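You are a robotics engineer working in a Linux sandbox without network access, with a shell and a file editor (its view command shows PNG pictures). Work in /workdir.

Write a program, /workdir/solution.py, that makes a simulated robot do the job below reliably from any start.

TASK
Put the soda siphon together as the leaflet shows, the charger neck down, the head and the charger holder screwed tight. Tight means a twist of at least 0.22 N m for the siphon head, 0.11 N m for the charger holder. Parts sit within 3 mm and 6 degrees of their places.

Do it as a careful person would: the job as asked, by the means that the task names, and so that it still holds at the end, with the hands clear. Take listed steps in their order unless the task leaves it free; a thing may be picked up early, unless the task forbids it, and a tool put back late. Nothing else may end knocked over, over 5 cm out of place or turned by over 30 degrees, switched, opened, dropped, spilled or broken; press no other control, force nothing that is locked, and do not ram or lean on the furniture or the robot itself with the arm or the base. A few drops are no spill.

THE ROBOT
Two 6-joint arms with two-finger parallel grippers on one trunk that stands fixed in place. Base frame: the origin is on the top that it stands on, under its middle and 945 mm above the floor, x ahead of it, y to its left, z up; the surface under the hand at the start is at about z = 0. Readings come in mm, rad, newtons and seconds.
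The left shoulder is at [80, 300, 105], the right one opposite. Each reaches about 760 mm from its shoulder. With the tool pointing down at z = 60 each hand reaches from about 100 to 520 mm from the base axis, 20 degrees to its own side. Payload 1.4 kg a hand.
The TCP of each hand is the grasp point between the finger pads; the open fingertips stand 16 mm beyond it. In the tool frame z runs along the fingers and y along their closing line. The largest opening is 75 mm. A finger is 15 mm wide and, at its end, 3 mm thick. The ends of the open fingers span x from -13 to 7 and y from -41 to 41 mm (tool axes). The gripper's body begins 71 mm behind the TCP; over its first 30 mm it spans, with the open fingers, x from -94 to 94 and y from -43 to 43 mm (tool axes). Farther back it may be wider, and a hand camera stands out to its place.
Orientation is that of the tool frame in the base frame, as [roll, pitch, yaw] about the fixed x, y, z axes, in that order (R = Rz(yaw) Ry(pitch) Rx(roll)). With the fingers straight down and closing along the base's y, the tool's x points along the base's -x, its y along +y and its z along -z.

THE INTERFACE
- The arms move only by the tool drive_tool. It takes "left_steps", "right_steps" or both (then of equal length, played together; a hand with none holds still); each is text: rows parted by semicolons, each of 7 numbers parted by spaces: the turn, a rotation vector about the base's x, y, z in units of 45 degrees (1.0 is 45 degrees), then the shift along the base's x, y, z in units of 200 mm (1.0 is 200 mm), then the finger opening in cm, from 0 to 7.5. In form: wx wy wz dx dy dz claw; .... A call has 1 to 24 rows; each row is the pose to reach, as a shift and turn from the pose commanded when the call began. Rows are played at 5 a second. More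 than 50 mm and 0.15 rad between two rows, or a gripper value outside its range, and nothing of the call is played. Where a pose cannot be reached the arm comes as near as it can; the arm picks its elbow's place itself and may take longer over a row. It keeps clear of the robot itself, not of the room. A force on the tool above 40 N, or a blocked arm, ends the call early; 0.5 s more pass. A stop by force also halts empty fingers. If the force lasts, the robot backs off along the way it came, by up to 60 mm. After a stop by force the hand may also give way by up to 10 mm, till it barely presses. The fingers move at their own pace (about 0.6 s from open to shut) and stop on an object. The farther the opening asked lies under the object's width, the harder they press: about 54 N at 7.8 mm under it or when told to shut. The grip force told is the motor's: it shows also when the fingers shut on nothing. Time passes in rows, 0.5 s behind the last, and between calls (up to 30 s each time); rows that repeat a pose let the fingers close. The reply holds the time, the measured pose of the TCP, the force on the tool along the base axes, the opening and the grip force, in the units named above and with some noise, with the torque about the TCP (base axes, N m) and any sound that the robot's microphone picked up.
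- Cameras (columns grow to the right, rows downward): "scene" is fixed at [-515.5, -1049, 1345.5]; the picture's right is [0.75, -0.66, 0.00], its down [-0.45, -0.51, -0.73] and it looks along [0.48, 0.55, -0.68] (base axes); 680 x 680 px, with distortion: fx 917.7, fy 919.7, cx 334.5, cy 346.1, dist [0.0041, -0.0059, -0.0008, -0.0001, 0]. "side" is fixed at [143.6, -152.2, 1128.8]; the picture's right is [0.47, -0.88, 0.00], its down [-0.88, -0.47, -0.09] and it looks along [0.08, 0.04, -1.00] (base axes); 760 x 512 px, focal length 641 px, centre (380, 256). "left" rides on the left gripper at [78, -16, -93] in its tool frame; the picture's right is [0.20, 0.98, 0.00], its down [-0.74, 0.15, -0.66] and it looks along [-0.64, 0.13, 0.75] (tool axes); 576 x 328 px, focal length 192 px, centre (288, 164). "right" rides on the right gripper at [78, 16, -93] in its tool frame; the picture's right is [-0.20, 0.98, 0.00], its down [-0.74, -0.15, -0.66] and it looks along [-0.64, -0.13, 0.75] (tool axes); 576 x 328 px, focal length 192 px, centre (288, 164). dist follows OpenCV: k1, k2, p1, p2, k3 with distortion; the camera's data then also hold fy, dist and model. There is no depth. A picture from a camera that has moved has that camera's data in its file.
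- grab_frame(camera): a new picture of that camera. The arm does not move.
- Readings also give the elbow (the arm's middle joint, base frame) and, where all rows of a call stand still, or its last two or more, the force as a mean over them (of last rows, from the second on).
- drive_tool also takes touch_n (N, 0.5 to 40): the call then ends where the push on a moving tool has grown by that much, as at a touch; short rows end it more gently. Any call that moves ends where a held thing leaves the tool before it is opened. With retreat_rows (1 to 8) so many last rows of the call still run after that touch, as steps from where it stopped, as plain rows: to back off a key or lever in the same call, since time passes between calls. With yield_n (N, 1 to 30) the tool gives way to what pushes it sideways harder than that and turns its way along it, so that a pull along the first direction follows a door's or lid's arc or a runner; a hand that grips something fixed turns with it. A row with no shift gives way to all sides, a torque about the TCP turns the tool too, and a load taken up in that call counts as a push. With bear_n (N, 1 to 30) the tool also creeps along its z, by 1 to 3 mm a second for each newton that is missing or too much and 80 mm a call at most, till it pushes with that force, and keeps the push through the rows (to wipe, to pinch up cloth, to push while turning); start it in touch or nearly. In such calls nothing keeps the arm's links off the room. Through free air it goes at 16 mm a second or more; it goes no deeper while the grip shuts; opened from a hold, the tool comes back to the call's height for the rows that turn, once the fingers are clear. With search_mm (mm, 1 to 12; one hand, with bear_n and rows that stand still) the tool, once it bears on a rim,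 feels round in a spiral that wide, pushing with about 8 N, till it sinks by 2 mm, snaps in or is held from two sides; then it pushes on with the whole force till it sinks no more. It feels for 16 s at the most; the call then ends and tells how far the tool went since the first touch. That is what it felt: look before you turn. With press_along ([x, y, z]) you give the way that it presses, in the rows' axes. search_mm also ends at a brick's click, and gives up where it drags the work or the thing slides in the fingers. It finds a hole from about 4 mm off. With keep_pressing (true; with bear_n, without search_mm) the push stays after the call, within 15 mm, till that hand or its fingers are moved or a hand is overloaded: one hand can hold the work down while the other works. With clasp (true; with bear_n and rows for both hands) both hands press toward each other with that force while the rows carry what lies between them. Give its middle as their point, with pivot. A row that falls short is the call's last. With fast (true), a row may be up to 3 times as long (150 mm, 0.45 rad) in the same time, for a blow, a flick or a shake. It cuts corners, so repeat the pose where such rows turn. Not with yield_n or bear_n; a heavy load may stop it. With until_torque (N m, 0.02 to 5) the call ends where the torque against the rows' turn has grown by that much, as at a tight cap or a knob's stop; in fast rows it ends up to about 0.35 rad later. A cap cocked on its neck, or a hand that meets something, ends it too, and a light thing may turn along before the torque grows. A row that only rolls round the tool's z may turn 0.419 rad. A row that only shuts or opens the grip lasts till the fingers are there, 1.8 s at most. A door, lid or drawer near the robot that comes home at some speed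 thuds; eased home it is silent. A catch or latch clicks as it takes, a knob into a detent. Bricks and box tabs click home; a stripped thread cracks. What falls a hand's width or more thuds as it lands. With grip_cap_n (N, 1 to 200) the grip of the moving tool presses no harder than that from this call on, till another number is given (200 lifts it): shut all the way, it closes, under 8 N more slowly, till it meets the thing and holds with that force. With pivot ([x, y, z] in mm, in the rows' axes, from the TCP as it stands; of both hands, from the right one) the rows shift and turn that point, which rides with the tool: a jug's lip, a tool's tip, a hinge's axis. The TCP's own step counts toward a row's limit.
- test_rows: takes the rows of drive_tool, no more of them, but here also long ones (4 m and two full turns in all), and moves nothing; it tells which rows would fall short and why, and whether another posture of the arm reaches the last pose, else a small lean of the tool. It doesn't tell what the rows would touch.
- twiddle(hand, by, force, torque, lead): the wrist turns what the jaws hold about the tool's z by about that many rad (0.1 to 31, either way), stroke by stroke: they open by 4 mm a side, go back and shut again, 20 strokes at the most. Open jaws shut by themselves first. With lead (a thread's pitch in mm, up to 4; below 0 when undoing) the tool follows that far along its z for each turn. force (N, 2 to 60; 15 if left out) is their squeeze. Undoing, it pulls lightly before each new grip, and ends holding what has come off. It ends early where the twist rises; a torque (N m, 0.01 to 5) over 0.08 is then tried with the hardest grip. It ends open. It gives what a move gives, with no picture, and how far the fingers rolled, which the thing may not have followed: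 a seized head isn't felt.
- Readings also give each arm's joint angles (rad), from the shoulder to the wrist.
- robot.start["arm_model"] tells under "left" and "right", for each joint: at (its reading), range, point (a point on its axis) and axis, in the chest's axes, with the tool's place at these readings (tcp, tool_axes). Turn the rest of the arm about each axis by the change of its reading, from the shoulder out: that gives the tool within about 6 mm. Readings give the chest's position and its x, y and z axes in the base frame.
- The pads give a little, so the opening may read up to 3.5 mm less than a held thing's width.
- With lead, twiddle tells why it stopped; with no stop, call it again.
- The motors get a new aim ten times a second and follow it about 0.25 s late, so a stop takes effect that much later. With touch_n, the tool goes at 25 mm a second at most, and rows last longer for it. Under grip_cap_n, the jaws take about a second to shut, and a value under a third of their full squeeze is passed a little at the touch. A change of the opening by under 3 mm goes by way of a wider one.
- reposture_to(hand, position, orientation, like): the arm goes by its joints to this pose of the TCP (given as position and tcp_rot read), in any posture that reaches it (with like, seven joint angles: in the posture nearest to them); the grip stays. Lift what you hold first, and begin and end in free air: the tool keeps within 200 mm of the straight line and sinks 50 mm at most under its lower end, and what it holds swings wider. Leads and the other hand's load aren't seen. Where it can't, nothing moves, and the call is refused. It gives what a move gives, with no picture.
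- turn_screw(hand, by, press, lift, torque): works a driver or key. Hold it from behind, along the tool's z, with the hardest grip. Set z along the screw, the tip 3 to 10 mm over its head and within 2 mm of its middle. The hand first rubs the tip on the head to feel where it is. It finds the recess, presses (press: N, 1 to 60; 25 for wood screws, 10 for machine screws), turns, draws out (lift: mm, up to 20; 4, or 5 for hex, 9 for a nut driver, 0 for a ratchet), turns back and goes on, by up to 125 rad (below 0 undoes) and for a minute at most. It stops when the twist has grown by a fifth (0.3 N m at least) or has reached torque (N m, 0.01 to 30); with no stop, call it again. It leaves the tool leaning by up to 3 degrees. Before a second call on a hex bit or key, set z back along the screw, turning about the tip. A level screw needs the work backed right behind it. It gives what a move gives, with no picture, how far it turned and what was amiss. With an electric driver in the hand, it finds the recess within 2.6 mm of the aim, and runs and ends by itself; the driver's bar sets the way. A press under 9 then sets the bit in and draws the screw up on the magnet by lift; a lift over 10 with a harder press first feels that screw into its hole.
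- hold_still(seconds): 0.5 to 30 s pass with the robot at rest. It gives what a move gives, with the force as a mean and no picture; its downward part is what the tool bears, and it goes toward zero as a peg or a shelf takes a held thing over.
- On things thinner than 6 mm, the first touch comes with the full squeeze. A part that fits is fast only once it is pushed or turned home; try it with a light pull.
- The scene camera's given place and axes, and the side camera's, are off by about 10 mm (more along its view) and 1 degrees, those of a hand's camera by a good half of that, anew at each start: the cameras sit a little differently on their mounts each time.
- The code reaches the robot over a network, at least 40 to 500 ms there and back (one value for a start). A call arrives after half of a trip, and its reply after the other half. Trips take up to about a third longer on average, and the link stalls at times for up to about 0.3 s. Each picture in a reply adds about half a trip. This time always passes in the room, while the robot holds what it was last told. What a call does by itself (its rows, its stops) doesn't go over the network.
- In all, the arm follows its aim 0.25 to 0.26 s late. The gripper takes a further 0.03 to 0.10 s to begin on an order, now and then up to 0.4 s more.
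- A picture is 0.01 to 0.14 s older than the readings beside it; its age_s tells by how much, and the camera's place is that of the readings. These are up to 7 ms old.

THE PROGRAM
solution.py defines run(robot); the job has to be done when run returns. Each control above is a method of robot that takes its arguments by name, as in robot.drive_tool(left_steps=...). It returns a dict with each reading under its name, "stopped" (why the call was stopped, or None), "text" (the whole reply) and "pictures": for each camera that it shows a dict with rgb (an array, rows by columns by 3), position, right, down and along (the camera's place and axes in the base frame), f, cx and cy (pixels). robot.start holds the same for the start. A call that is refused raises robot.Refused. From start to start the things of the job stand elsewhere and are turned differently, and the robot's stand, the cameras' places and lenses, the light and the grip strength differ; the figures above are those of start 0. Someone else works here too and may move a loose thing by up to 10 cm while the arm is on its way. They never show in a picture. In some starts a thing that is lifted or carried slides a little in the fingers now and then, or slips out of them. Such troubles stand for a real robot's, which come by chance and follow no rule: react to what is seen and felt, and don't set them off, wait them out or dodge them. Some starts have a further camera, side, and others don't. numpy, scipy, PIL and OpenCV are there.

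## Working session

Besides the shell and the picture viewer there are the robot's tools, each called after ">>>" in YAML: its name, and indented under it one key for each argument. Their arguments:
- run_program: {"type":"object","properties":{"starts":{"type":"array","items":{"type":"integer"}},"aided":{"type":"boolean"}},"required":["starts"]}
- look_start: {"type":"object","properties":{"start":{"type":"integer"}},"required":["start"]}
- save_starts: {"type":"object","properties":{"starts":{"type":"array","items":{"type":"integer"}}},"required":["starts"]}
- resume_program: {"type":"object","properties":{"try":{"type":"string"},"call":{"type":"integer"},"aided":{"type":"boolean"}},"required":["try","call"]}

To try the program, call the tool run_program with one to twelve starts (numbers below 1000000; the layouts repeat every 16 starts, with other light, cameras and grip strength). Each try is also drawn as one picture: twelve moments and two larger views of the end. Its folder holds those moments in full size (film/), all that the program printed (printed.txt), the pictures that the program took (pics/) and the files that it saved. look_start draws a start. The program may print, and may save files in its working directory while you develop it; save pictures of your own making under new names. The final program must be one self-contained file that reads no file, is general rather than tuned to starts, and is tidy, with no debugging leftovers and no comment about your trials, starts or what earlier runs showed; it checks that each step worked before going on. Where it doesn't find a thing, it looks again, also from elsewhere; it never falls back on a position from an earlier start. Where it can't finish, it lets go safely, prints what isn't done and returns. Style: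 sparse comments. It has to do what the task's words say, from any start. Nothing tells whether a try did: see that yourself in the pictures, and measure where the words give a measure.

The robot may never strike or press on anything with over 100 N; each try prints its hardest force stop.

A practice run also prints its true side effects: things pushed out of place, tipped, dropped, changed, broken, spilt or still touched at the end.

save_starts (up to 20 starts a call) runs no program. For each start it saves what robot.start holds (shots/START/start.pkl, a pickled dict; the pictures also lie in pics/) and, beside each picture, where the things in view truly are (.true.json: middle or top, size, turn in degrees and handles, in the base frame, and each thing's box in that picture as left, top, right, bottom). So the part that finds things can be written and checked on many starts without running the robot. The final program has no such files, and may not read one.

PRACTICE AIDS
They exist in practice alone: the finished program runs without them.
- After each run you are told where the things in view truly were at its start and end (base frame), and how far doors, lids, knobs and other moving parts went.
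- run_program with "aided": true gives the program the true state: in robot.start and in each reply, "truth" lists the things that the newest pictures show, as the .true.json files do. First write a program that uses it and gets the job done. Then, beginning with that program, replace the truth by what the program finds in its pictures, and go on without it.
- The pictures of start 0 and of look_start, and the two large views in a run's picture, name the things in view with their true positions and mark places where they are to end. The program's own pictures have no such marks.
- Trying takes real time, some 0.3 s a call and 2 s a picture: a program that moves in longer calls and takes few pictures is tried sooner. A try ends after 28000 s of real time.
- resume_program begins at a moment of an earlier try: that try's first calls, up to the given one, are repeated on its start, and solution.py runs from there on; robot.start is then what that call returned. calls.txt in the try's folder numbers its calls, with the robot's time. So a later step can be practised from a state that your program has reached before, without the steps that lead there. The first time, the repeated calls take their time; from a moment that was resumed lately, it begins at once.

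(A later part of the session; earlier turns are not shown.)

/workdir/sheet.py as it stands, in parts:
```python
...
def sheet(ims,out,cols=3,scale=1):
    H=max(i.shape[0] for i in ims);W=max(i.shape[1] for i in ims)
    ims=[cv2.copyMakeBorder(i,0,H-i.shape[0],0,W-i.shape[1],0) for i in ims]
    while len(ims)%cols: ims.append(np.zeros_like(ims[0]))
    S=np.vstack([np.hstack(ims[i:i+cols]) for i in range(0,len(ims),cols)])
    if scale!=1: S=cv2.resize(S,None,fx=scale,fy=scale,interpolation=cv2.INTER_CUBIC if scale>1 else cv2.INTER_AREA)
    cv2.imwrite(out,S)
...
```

View /workdir/v/a.png

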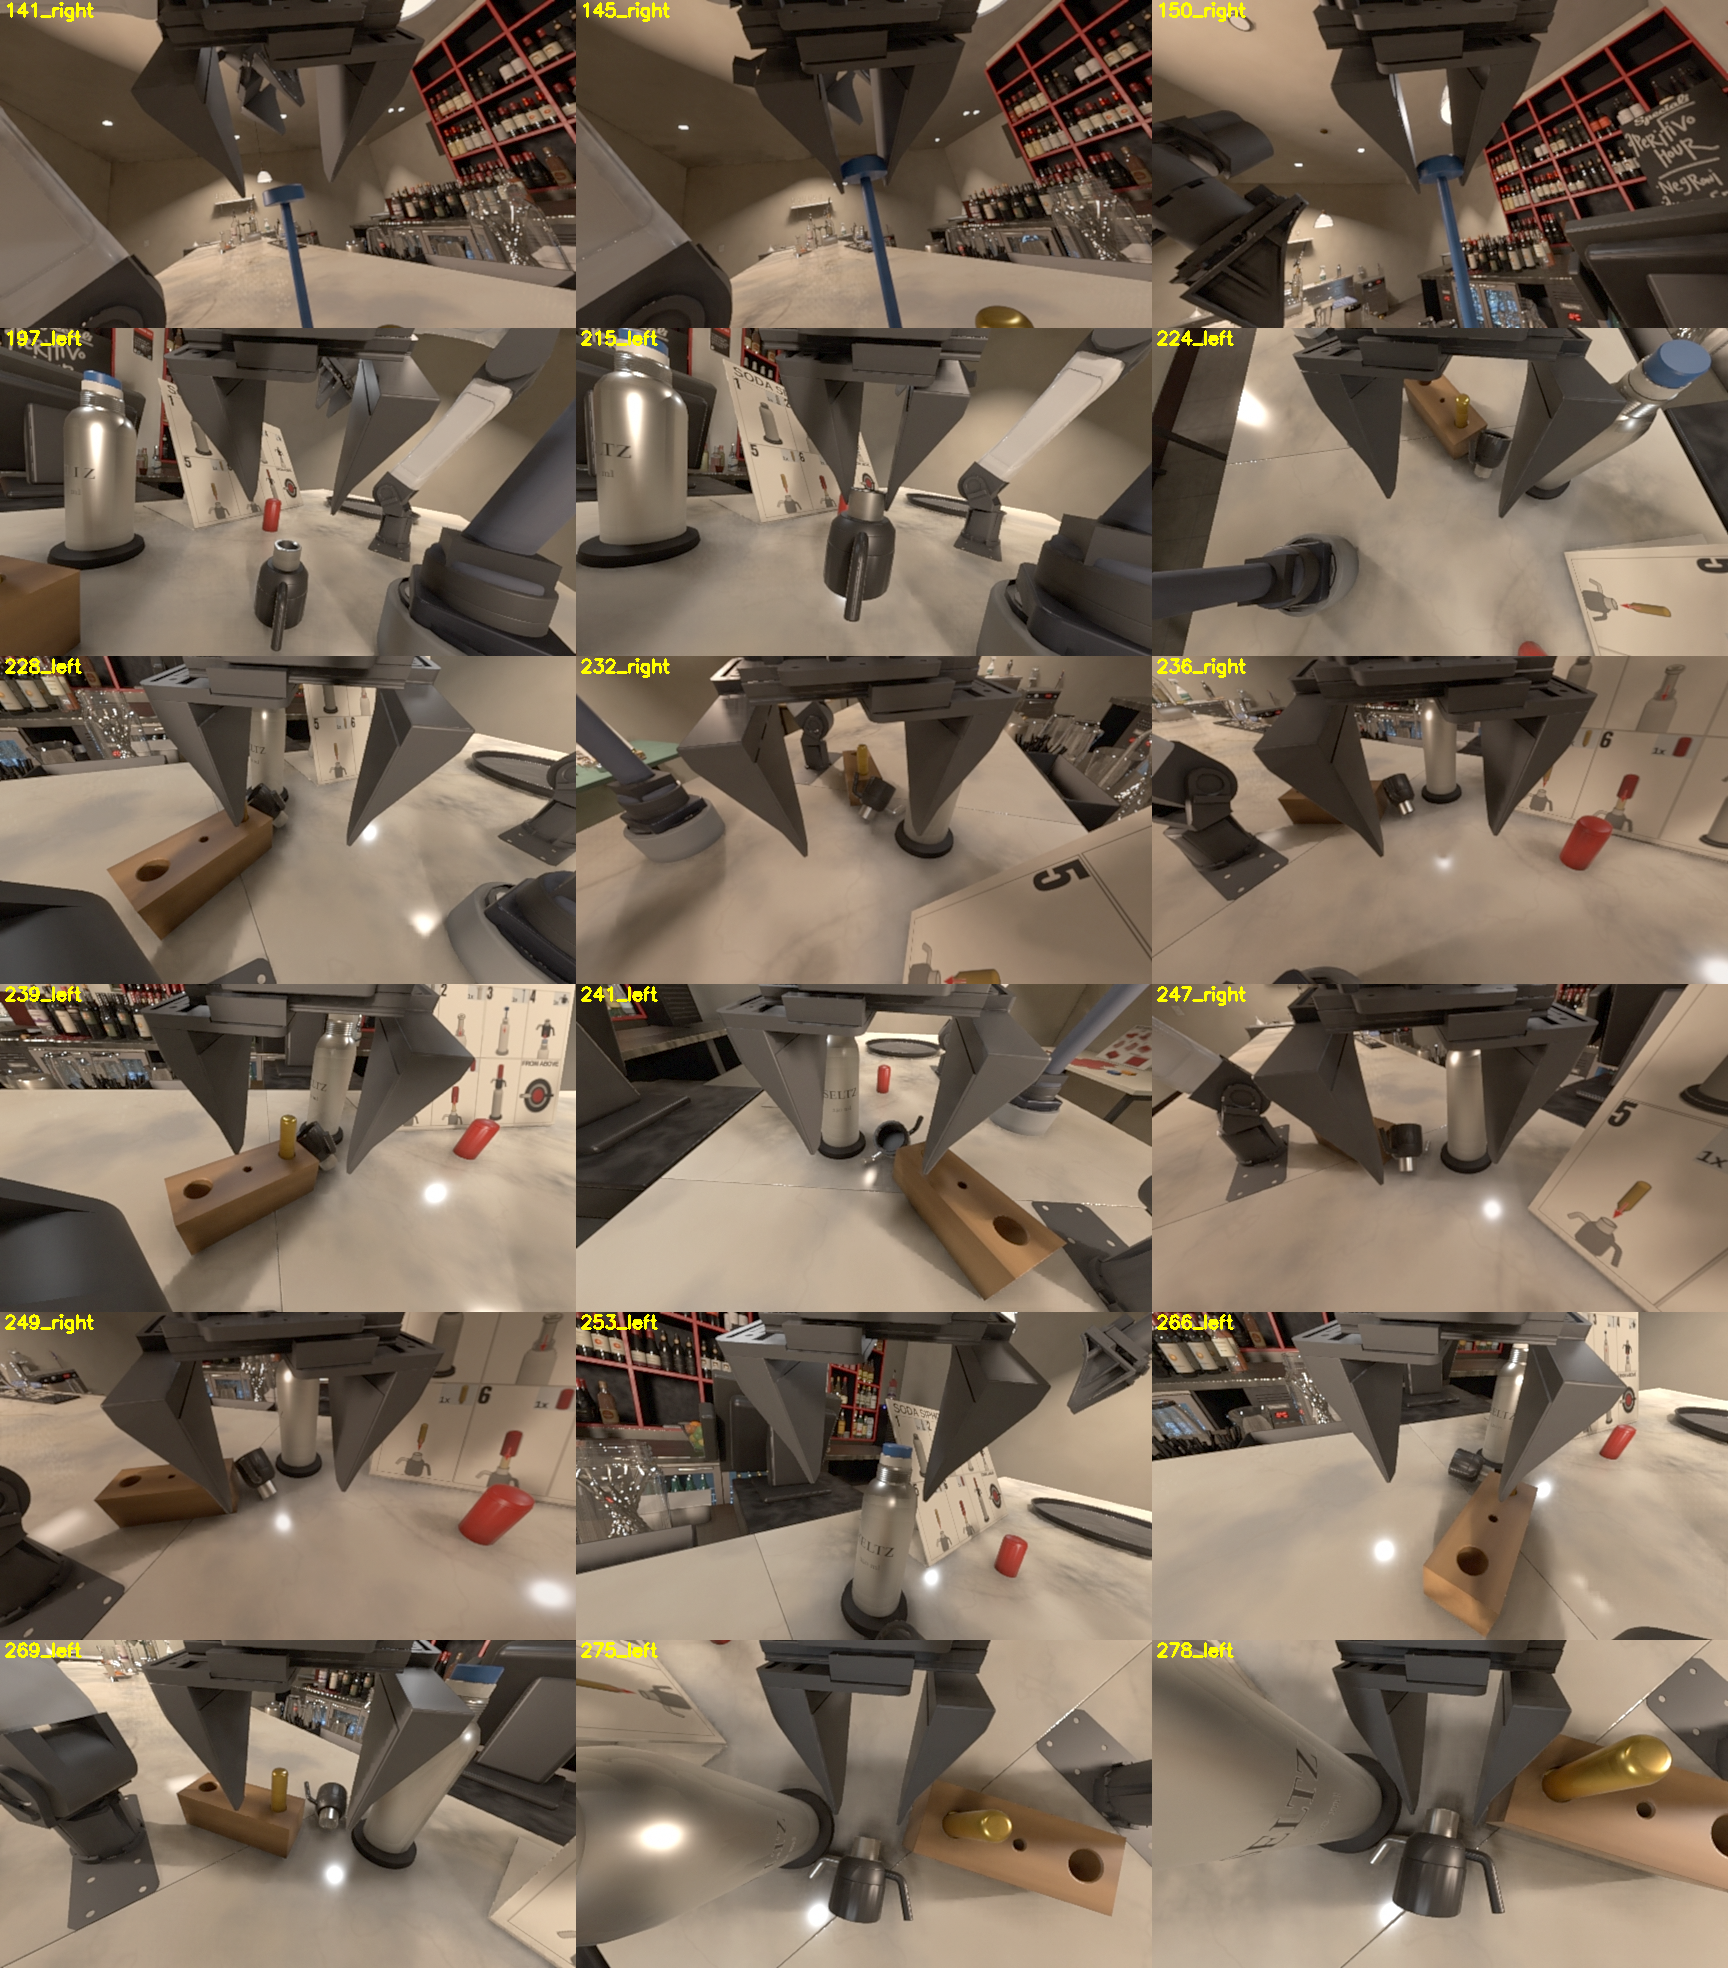

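>>> run_program:
  starts: [262,263,264,265,266,267,268,269,270,271,272,273]

```text
start 262: the program ran to its end; ended at 606 s after 463 calls; force stops 0; side effects: none; picture: runs/038_start262/film.png
truly, at the start (base frame, mm): siphon bottle middle [302.0, -42.0, 90.0], turned -67.0 degrees; measuring sleeve middle [180.0, -35.0, 30.0], turned 97.0 degrees; riser tube middle [171.0, 149.0, 91.0], turned -80.0 degrees; gas charger middle [179.0, 100.0, 68.0], turned -80.0 degrees; siphon head middle [127.0, -171.0, 32.0], turned -93.0 degrees; charger holder middle [266.0, -225.0, 33.0], turned 151.0 degrees; leaflet middle [479.0, -286.0, 133.0], turned -87.0 degrees; parts block middle [171.0, 149.0, 26.0], turned -80.0 degrees; napkin caddy middle [675.0, 365.0, -59.0], turned -90.0 degrees; round tray middle [220.0, -700.0, 12.0], turned -90.0 degrees; glass jar middle [813.0, 343.0, 10.0], turned -70.0 degrees
truly, at the end (base frame, mm): siphon bottle middle [302.0, -43.0, 90.0], turned -68.0 degrees; measuring sleeve middle [302.0, -43.0, 159.0], turned 104.0 degrees; riser tube middle [303.0, -43.0, 114.0], turned -112.0 degrees; gas charger middle [302.0, -43.0, 249.0], turned -112.0 degrees; siphon head middle [300.0, -40.0, 203.0], turned -70.0 degrees; charger holder middle [302.0, -43.0, 257.0], turned -143.0 degrees; leaflet middle [479.0, -286.0, 133.0], turned -87.0 degrees; parts block middle [171.0, 149.0, 26.0], turned -80.0 degrees
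The measuring sleeve is in place.
The riser tube is in place.
The siphon head is in place.
The charger is in place.
The charger holder is in place.

start 263: the program ran to its end; ended at 727 s after 459 calls; force stops 0; side effects: none; picture: runs/038_start263/film.png
truly, at the start (base frame, mm): siphon bottle middle [359.0, -106.0, 90.0], turned 162.0 degrees; measuring sleeve middle [308.0, 19.0, 30.0], turned 73.0 degrees; riser tube middle [399.0, 188.0, 91.0], turned -66.0 degrees; gas charger middle [419.0, 142.0, 68.0], turned -66.0 degrees; siphon head middle [378.0, -259.0, 32.0], turned 95.0 degrees; charger holder middle [309.0, -218.0, 33.0], turned 124.0 degrees; parts block middle [399.0, 188.0, 26.0], turned -66.0 degrees; leaflet middle [553.0, -214.0, 133.0], turned -88.0 degrees; napkin caddy middle [725.0, 365.0, -59.0], turned -90.0 degrees; short straw middle [713.0, 541.0, -51.0], turned -62.0 degrees; short straw middle [710.0, 550.0, -51.0], turned -52.0 degrees; round tray middle [270.0, -700.0, 12.0], turned -90.0 degrees
truly, at the end (base frame, mm): siphon bottle middle [357.0, -108.0, 90.0], turned 157.0 degrees; measuring sleeve middle [357.0, -108.0, 159.0], turned 40.0 degrees; riser tube middle [358.0, -108.0, 114.0], turned -114.0 degrees; gas charger middle [357.0, -108.0, 249.0], turned -83.0 degrees; siphon head middle [358.0, -111.0, 203.0], turned 108.0 degrees; charger holder middle [357.0, -108.0, 257.0], turned 175.0 degrees; parts block middle [399.0, 188.0, 26.0], turned -66.0 degrees; leaflet middle [553.0, -214.0, 133.0], turned -88.0 degrees
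The measuring sleeve is in place.
The riser tube is in place.
The siphon head is in place.
The charger is in place.
The charger holder is in place.

start 264: the program ran to its end; ended at 642 s after 414 calls; force stops 0; side effects: none; picture: runs/038_start264/film.png
truly, at the start (base frame, mm): siphon bottle middle [284.0, -38.0, 90.0], turned -19.0 degrees; measuring sleeve middle [236.0, 350.0, 30.0], turned 17.0 degrees; riser tube middle [221.0, 222.0, 91.0], turned -63.0 degrees; gas charger middle [255.0, 181.0, 68.0], turned -52.0 degrees; siphon head middle [255.0, -250.0, 32.0], turned -77.0 degrees; charger holder middle [349.0, -160.0, 33.0], turned 104.0 degrees; leaflet middle [543.0, -256.0, 133.0], turned -89.0 degrees; parts block middle [224.0, 220.0, 26.0], turned -52.0 degrees; napkin caddy middle [725.0, 365.0, -59.0], turned -90.0 degrees; short straw middle [706.0, 525.0, -52.0], turned -75.0 degrees; short straw middle [708.0, 533.0, -53.0], turned -73.0 degrees; short straw middle [724.0, 526.0, -51.0], turned -82.0 degrees; short straw middle [713.0, 541.0, -51.0], turned -62.0 degrees; round tray middle [270.0, -700.0, 12.0], turned -90.0 degrees
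truly, at the end (base frame, mm): siphon bottle middle [290.0, -33.0, 90.0], turned -30.0 degrees; measuring sleeve middle [289.0, -33.0, 159.0], turned -91.0 degrees; riser tube middle [289.0, -33.0, 114.0], turned -97.0 degrees; gas charger middle [290.0, -33.0, 249.0], turned -94.0 degrees; siphon head middle [288.0, -31.0, 203.0], turned -50.0 degrees; charger holder middle [290.0, -33.0, 257.0], turned 140.0 degrees; parts block middle [224.0, 220.0, 26.0], turned -52.0 degrees; leaflet middle [543.0, -256.0, 133.0], turned -89.0 degrees
The measuring sleeve is in place.
The riser tube is in place.
The siphon head is in place.
The charger is in place.
The charger holder is in place.

start 265: the program ran to its end; ended at 783 s after 546 calls; force stops 0; side effects: none; picture: runs/038_start265/film.png
truly, at the start (base frame, mm): siphon bottle middle [317.0, 21.0, 90.0], turned 40.0 degrees; measuring sleeve middle [143.0, 109.0, 30.0], turned -176.0 degrees; riser tube middle [339.0, 183.0, 91.0], turned -119.0 degrees; gas charger middle [314.0, 140.0, 68.0], turned -119.0 degrees; siphon head middle [132.0, -58.0, 32.0], turned 104.0 degrees; charger holder middle [349.0, -144.0, 33.0], turned 3.0 degrees; parts block middle [339.0, 183.0, 26.0], turned -119.0 degrees; leaflet middle [541.0, -218.0, 133.0], turned -89.0 degrees; round tray middle [270.0, -650.0, 12.0], turned -90.0 degrees; napkin caddy middle [725.0, 415.0, -59.0], turned -90.0 degrees; short straw middle [706.0, 575.0, -52.0], turned -75.0 degrees
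truly, at the end (base frame, mm): siphon bottle middle [316.0, 22.0, 90.0], turned 29.0 degrees; measuring sleeve middle [316.0, 22.0, 159.0], turned 177.0 degrees; riser tube middle [316.0, 21.0, 114.0], turned -155.0 degrees; gas charger middle [316.0, 22.0, 249.0], turned -146.0 degrees; siphon head middle [314.0, 19.0, 203.0], turned 65.0 degrees; charger holder middle [316.0, 22.0, 257.0], turned -1.0 degrees; parts block middle [338.0, 184.0, 26.0], turned -120.0 degrees; leaflet middle [541.0, -218.0, 133.0], turned -89.0 degrees; round tray middle [270.0, -650.0, 12.0], turned -90.0 degrees
Working on the measuring sleeve: the measuring sleeve slipped out of the left hand.
The measuring sleeve is in place.
The riser tube is in place.
The siphon head is in place.
The charger is in place.
The charger holder is in place.

start 266: the program ran to its end; ended at 742 s after 558 calls; force stops 0; side effects: none; picture: runs/038_start266/film.png
truly, at the start (base frame, mm): siphon bottle middle [261.0, 61.0, 90.0], turned -7.0 degrees; measuring sleeve middle [235.0, 206.0, 30.0], turned -28.0 degrees; riser tube middle [140.0, 171.0, 91.0], turned -105.0 degrees; gas charger middle [127.0, 123.0, 68.0], turned -105.0 degrees; siphon head middle [190.0, -81.0, 32.0], turned -73.0 degrees; charger holder middle [171.0, -256.0, 33.0], turned -90.0 degrees; leaflet middle [440.0, -178.0, 133.0], turned -93.0 degrees; parts block middle [140.0, 171.0, 26.0], turned -105.0 degrees; napkin caddy middle [625.0, 365.0, -59.0], turned -90.0 degrees; short straw middle [613.0, 541.0, -51.0], turned -62.0 degrees; short straw middle [610.0, 550.0, -51.0], turned -52.0 degrees; glass jar middle [763.0, 343.0, 10.0], turned -70.0 degrees; straw caddy middle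 [640.0, 580.0, -70.0], turned -90.0 degrees; round tray middle [170.0, -700.0, 12.0], turned -90.0 degrees
truly, at the end (base frame, mm): siphon bottle middle [261.0, 59.0, 90.0], turned -14.0 degrees; measuring sleeve middle [262.0, 58.0, 159.0], turned 158.0 degrees; riser tube middle [261.0, 58.0, 114.0], turned -135.0 degrees; gas charger middle [262.0, 59.0, 249.0], turned -131.0 degrees; siphon head middle [261.0, 62.0, 203.0], turned -86.0 degrees; charger holder middle [261.0, 59.0, 257.0], turned -62.0 degrees; leaflet middle [440.0, -178.0, 133.0], turned -93.0 degrees; parts block middle [140.0, 171.0, 26.0], turned -105.0 degrees
Working on the measuring sleeve: the measuring sleeve is not where it was.
The measuring sleeve is in place.
The riser tube is in place.
The siphon head is in place.
The charger is in place.
The charger holder is in place.

start 267: the program ran to its end; ended at 604 s after 454 calls; force stops 0; side effects: none; picture: runs/038_start267/film.png
truly, at the start (base frame, mm): siphon bottle middle [279.0, 202.0, 90.0], turned 16.0 degrees; measuring sleeve middle [336.0, 440.0, 30.0], turned 167.0 degrees; riser tube middle [442.0, 248.0, 91.0], turned -69.0 degrees; gas charger middle [460.0, 201.0, 68.0], turned -69.0 degrees; siphon head middle [164.0, -176.0, 32.0], turned 47.0 degrees; charger holder middle [280.0, 112.0, 33.0], turned 158.0 degrees; parts block middle [443.0, 248.0, 26.0], turned -69.0 degrees; leaflet middle [553.0, -101.0, 133.0], turned -89.0 degrees; round tray middle [270.0, -550.0, 12.0], turned -90.0 degrees
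truly, at the end (base frame, mm): siphon bottle middle [328.0, 15.0, 90.0], turned -4.0 degrees; measuring sleeve middle [328.0, 15.0, 159.0], turned 94.0 degrees; riser tube middle [328.0, 15.0, 114.0], turned -105.0 degrees; gas charger middle [328.0, 14.0, 249.0], turned -93.0 degrees; siphon head middle [326.0, 12.0, 203.0], turned 59.0 degrees; charger holder middle [328.0, 15.0, 257.0], turned 123.0 degrees; parts block middle [442.0, 248.0, 26.0], turned -69.0 degrees; round tray middle [270.0, -550.0, 12.0], turned -90.0 degrees; leaflet middle [553.0, -101.0, 133.0], turned -89.0 degrees
The measuring sleeve is in place.
The riser tube is in place.
The siphon head is in place.
The charger is in place.
The charger holder is in place.

start 268: the program ran to its end; ended at 665 s after 452 calls; force stops 0; side effects: none; picture: runs/038_start268/film.png
truly, at the start (base frame, mm): siphon bottle middle [329.0, 188.0, 90.0], turned 175.0 degrees; measuring sleeve middle [197.0, 359.0, 30.0], turned -82.0 degrees; riser tube middle [355.0, 365.0, 91.0], turned -93.0 degrees; gas charger middle [353.0, 315.0, 68.0], turned -93.0 degrees; siphon head middle [148.0, -113.0, 32.0], turned 35.0 degrees; charger holder middle [199.0, 103.0, 33.0], turned -47.0 degrees; parts block middle [355.0, 365.0, 26.0], turned -93.0 degrees; leaflet middle [531.0, -137.0, 133.0], turned -94.0 degrees; round tray middle [270.0, -550.0, 12.0], turned -90.0 degrees; napkin caddy middle [725.0, 515.0, -59.0], turned -90.0 degrees
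truly, at the end (base frame, mm): siphon bottle middle [335.0, -3.0, 90.0], turned 149.0 degrees; measuring sleeve middle [334.0, -4.0, 159.0], turned 174.0 degrees; riser tube middle [335.0, -4.0, 114.0], turned -154.0 degrees; gas charger middle [335.0, -3.0, 249.0], turned -147.0 degrees; siphon head middle [333.0, -6.0, 203.0], turned 51.0 degrees; charger holder middle [335.0, -3.0, 257.0], turned -70.0 degrees; parts block middle [355.0, 365.0, 26.0], turned -93.0 degrees; round tray middle [270.0, -550.0, 12.0], turned -90.0 degrees; leaflet middle [531.0, -137.0, 133.0], turned -94.0 degrees
The measuring sleeve is in place.
The riser tube is in place.
The siphon head is in place.
The charger is in place.
The charger holder is in place.

start 269: the program ran to its end; ended at 697 s after 509 calls; force stops 0; side effects: none; picture: runs/038_start269/film.png
truly, at the start (base frame, mm): siphon bottle middle [139.0, 177.0, 90.0], turned -149.0 degrees; measuring sleeve middle [279.0, 100.0, 30.0], turned 178.0 degrees; riser tube middle [313.0, 292.0, 91.0], turned -85.0 degrees; gas charger middle [318.0, 243.0, 68.0], turned -85.0 degrees; siphon head middle [234.0, -90.0, 32.0], turned -166.0 degrees; charger holder middle [194.0, 47.0, 33.0], turned 46.0 degrees; parts block middle [314.0, 293.0, 26.0], turned -85.0 degrees; leaflet middle [460.0, -186.0, 133.0], turned -82.0 degrees; napkin caddy middle [675.0, 415.0, -59.0], turned -90.0 degrees; round tray middle [220.0, -650.0, 12.0], turned -90.0 degrees; glass jar middle [813.0, 393.0, 10.0], turned -70.0 degrees
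truly, at the end (base frame, mm): siphon bottle middle [365.0, 123.0, 90.0], turned 179.0 degrees; measuring sleeve middle [365.0, 123.0, 159.0], turned 180.0 degrees; riser tube middle [365.0, 123.0, 114.0], turned -124.0 degrees; gas charger middle [365.0, 123.0, 249.0], turned -122.0 degrees; siphon head middle [368.0, 124.0, 203.0], turned -167.0 degrees; charger holder middle [365.0, 123.0, 257.0], turned 40.0 degrees; parts block middle [314.0, 293.0, 26.0], turned -85.0 degrees; leaflet middle [460.0, -186.0, 133.0], turned -82.0 degrees; round tray middle [220.0, -650.0, 12.0], turned -90.0 degrees
The measuring sleeve is in place.
The riser tube is in place.
The siphon head is in place.
The charger is in place.
The charger holder is in place.

start 270: the program ran to its end; ended at 669 s after 482 calls; force stops 0; side effects: none; picture: runs/038_start270/film.png
truly, at the start (base frame, mm): siphon bottle middle [433.0, 202.0, 90.0], turned -71.0 degrees; measuring sleeve middle [228.0, 205.0, 30.0], turned -43.0 degrees; riser tube middle [289.0, 384.0, 91.0], turned -80.0 degrees; gas charger middle [298.0, 335.0, 68.0], turned -80.0 degrees; siphon head middle [219.0, -81.0, 32.0], turned -22.0 degrees; charger holder middle [330.0, 206.0, 33.0], turned 120.0 degrees; parts block middle [289.0, 384.0, 26.0], turned -80.0 degrees; leaflet middle [515.0, -86.0, 133.0], turned -91.0 degrees; round tray middle [270.0, -550.0, 12.0], turned -90.0 degrees; napkin caddy middle [725.0, 515.0, -59.0], turned -90.0 degrees
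truly, at the end (base frame, mm): siphon bottle middle [343.0, -1.0, 90.0], turned -100.0 degrees; measuring sleeve middle [344.0, -2.0, 159.0], turned -99.0 degrees; riser tube middle [344.0, -1.0, 114.0], turned -162.0 degrees; gas charger middle [343.0, -1.0, 249.0], turned -162.0 degrees; siphon head middle [340.0, 0.0, 203.0], turned -20.0 degrees; charger holder middle [343.0, -1.0, 257.0], turned 57.0 degrees; parts block middle [289.0, 384.0, 26.0], turned -80.0 degrees; round tray middle [270.0, -550.0, 12.0], turned -90.0 degrees; leaflet middle [515.0, -86.0, 133.0], turned -91.0 degrees
The measuring sleeve is in place.
The riser tube is in place.
The siphon head is in place.
The charger is in place.
The charger holder is in place.

start 271: the program ran to its end; ended at 678 s after 505 calls; force stops 0; side effects: none; picture: runs/038_start271/film.png
truly, at the start (base frame, mm): siphon bottle middle [222.0, 10.0, 90.0], turned -1.0 degrees; measuring sleeve middle [460.0, 42.0, 30.0], turned -35.0 degrees; riser tube middle [246.0, 167.0, 91.0], turned -88.0 degrees; gas charger middle [248.0, 117.0, 68.0], turned -88.0 degrees; siphon head middle [183.0, -190.0, 32.0], turned -41.0 degrees; charger holder middle [309.0, -3.0, 33.0], turned 121.0 degrees; leaflet middle [517.0, -338.0, 133.0], turned -89.0 degrees; parts block middle [246.0, 167.0, 26.0], turned -88.0 degrees; napkin caddy middle [725.0, 315.0, -59.0], turned -90.0 degrees
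truly, at the end (base frame, mm): siphon bottle middle [223.0, 13.0, 90.0], turned -6.0 degrees; measuring sleeve middle [223.0, 13.0, 159.0], turned -91.0 degrees; riser tube middle [223.0, 12.0, 114.0], turned -134.0 degrees; gas charger middle [223.0, 13.0, 249.0], turned -94.0 degrees; siphon head middle [221.0, 16.0, 203.0], turned -49.0 degrees; charger holder middle [223.0, 13.0, 257.0], turned 63.0 degrees; parts block middle [246.0, 167.0, 26.0], turned -88.0 degrees; leaflet middle [517.0, -338.0, 133.0], turned -89.0 degrees
Working on the measuring sleeve: the measuring sleeve is not where it was.
The measuring sleeve is in place.
The riser tube is in place.
The siphon head is in place.
The charger is in place.
The charger holder is in place.

start 272: the program ran to its end; ended at 999 s after 697 calls; force stops 0; side effects: none; picture: runs/038_start272/film.png
truly, at the start (base frame, mm): siphon bottle middle [287.0, -187.0, 90.0], turned 32.0 degrees; measuring sleeve middle [199.0, 26.0, 31.0], turned -115.0 degrees; riser tube middle [249.0, 29.0, 91.0], turned -118.0 degrees; gas charger middle [226.0, -15.0, 68.0], turned -118.0 degrees; siphon head middle [394.0, 27.0, 32.0], turned 107.0 degrees; charger holder middle [141.0, -56.0, 33.0], turned 86.0 degrees; leaflet middle [558.0, -302.0, 133.0], turned -91.0 degrees; parts block middle [249.0, 29.0, 26.0], turned -118.0 degrees; napkin caddy middle [725.0, 315.0, -59.0], turned -90.0 degrees; short straw middle [706.0, 475.0, -52.0], turned -75.0 degrees; short straw middle [713.0, 491.0, -51.0], turned -62.0 degrees; short straw middle [724.0, 476.0, -51.0], turned -82.0 degrees; short straw middle [710.0, 500.0, -51.0], turned -52.0 degrees; short straw middle [726.0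, 519.0, -53.0], turned -68.0 degrees
truly, at the end (base frame, mm): siphon bottle middle [318.0, -71.0, 90.0], turned 46.0 degrees; measuring sleeve middle [318.0, -71.0, 159.0], turned -121.0 degrees; riser tube middle [318.0, -71.0, 114.0], turned -137.0 degrees; gas charger middle [318.0, -71.0, 249.0], turned -119.0 degrees; siphon head middle [317.0, -74.0, 203.0], turned 56.0 degrees; charger holder middle [318.0, -71.0, 257.0], turned 137.0 degrees; leaflet middle [558.0, -302.0, 133.0], turned -91.0 degrees; parts block middle [249.0, 29.0, 26.0], turned -118.0 degrees
The measuring sleeve is in place.
The riser tube is in place.
Working on the siphon head: the siphon head slipped out of the left hand.
Working on the siphon head: the siphon head is not where it was.
The siphon head is in place.
The charger is in place.
The charger holder is in place.

start 273: the program ran to its end; ended at 715 s after 479 calls; force stops 0; side effects: none; picture: runs/038_start273/film.png
truly, at the start (base frame, mm): siphon bottle middle [6.0, 130.0, 90.0], turned -87.0 degrees; measuring sleeve middle [309.0, -39.0, 30.0], turned -86.0 degrees; riser tube middle [203.0, 228.0, 91.0], turned -63.0 degrees; gas charger middle [226.0, 184.0, 68.0], turned -63.0 degrees; siphon head middle [133.0, 32.0, 32.0], turned 121.0 degrees; charger holder middle [271.0, -132.0, 33.0], turned 146.0 degrees; leaflet middle [444.0, -222.0, 133.0], turned -89.0 degrees; parts block middle [203.0, 228.0, 26.0], turned -63.0 degrees; napkin caddy middle [625.0, 415.0, -59.0], turned -90.0 degrees; bar spoon middle [753.0, 402.0, -9.0], turned 59.0 degrees; round tray middle [170.0, -650.0, 12.0], turned -90.0 degrees; bar spoon middle [760.0, 403.0, -8.0], turned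 42.0 degrees; short straw middle [624.0, 576.0, -51.0], turned -82.0 degrees; glass jar middle [763.0, 393.0, 10.0], turned -70.0 degrees; short straw middle [613.0, 591.0, -51.0], turned -62.0 degrees; short straw middle [610.0, 600.0, -51.0], turned -52.0 degrees
truly, at the end (base frame, mm): siphon bottle middle [349.0, 105.0, 90.0], turned -163.0 degrees; measuring sleeve middle [349.0, 105.0, 159.0], turned -130.0 degrees; riser tube middle [349.0, 106.0, 114.0], turned -85.0 degrees; gas charger middle [349.0, 105.0, 249.0], turned -96.0 degrees; siphon head middle [351.0, 103.0, 203.0], turned 140.0 degrees; charger holder middle [349.0, 105.0, 257.0], turned 162.0 degrees; leaflet middle [444.0, -222.0, 133.0], turned -89.0 degrees; parts block middle [203.0, 228.0, 26.0], turned -63.0 degrees
The measuring sleeve is in place.
The riser tube is in place.
The siphon head is in place.
The charger is in place.
The charger holder is in place.
```

```bash
cd /workdir && cat tw2.py; diff <(sed -n '/def snug/,/def tighten/p' src/g_job.py) <(sed -n '/def snug/,/def tighten/p' src_031/g_job.py) && echo same snug; python3 tw2.py 031 | head -30; python3 - <<'EOF'
import cv2,glob,numpy as np
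from sheet import sheet
ims=[]
for s in range(262,274):
    f=sorted(glob.glob(f'runs/038_start{s}/film/*.png'))[-1]
    im=cv2.imread(f)[:,120:520]; im=(255*(im/255.)**.75).astype(np.uint8)
    cv2.putText(im,str(s),(4,16),0,.6,(0,255,255),2); ims.append(im)
sheet(ims,'v/a.png',4,.9)
EOF
cat runs/03[78]_*/printed.txt | grep Working | sed -E 's/.*: //' | sort | uniq -c
```

```text
import sys,re,glob
for d in sorted(glob.glob(f'runs/{sys.argv[1]}_*')):
    on=False; res=[]
    for l in open(d+'/dev.txt'):
        if '>> snug' in l: on=True; out=[]; name=l.split()[5]
        elif on and ('>>' in l or 'TROUBLE' in l): on=False; res.append(f'{name} '+' '.join('%.2f'%x for x in out[max(0,out.index(max(out))-2):out.index(max(out))+1]))
        elif on and 'drive' in l:
            m=re.search(r' w(\d+) .*Tz (\S+) (\S+) g (\S+)',l); out.append((float(m[2])-float(m[3]))/2)
    print(d[5:],' | '.join(res))
same snug
031_start192 head 0.23 0.36 0.45 | holder 0.11 0.24 0.41
031_start193 head 0.15 0.34 0.37 | holder 0.06 0.17 0.45
031_start199 head 0.35 0.42 0.49 | holder 0.26 0.30 0.39
031_start204 head 0.23 0.41 0.51 | holder 0.14 0.20 0.37
031_start205 head 0.14 0.36 0.47 | holder 0.10 0.31 0.49
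031_start208 head 0.36 0.43 0.45 | holder 0.25 0.35 0.55
031_start211 head 0.07 0.29 0.48 | holder 0.12 0.12 0.40
031_start219 head 0.12 0.35 0.49 | holder 0.16 0.21 0.40
031_start223 head 0.21 0.43 0.47 | holder 0.21 0.30 0.40
031_start241 head 0.25 0.26 0.36 | holder 0.35 0.34 0.39
031_start246 
031_start248 head 0.22 0.39 0.39 | holder 0.14 0.32 0.37
      1 the charger holder has turned in the hand.
      1 the charger holder is not where it was.
      1 the charger holder slipped out of the left hand.
      4 the measuring sleeve is not where it was.
      2 the measuring sleeve slipped out of the left hand.
      1 the measuring sleeve slipped out of the right hand.
      2 the siphon head is not where it was.
      4 the siphon head slipped out of the left hand.
      1 the siphon head slipped out of the right hand.
```

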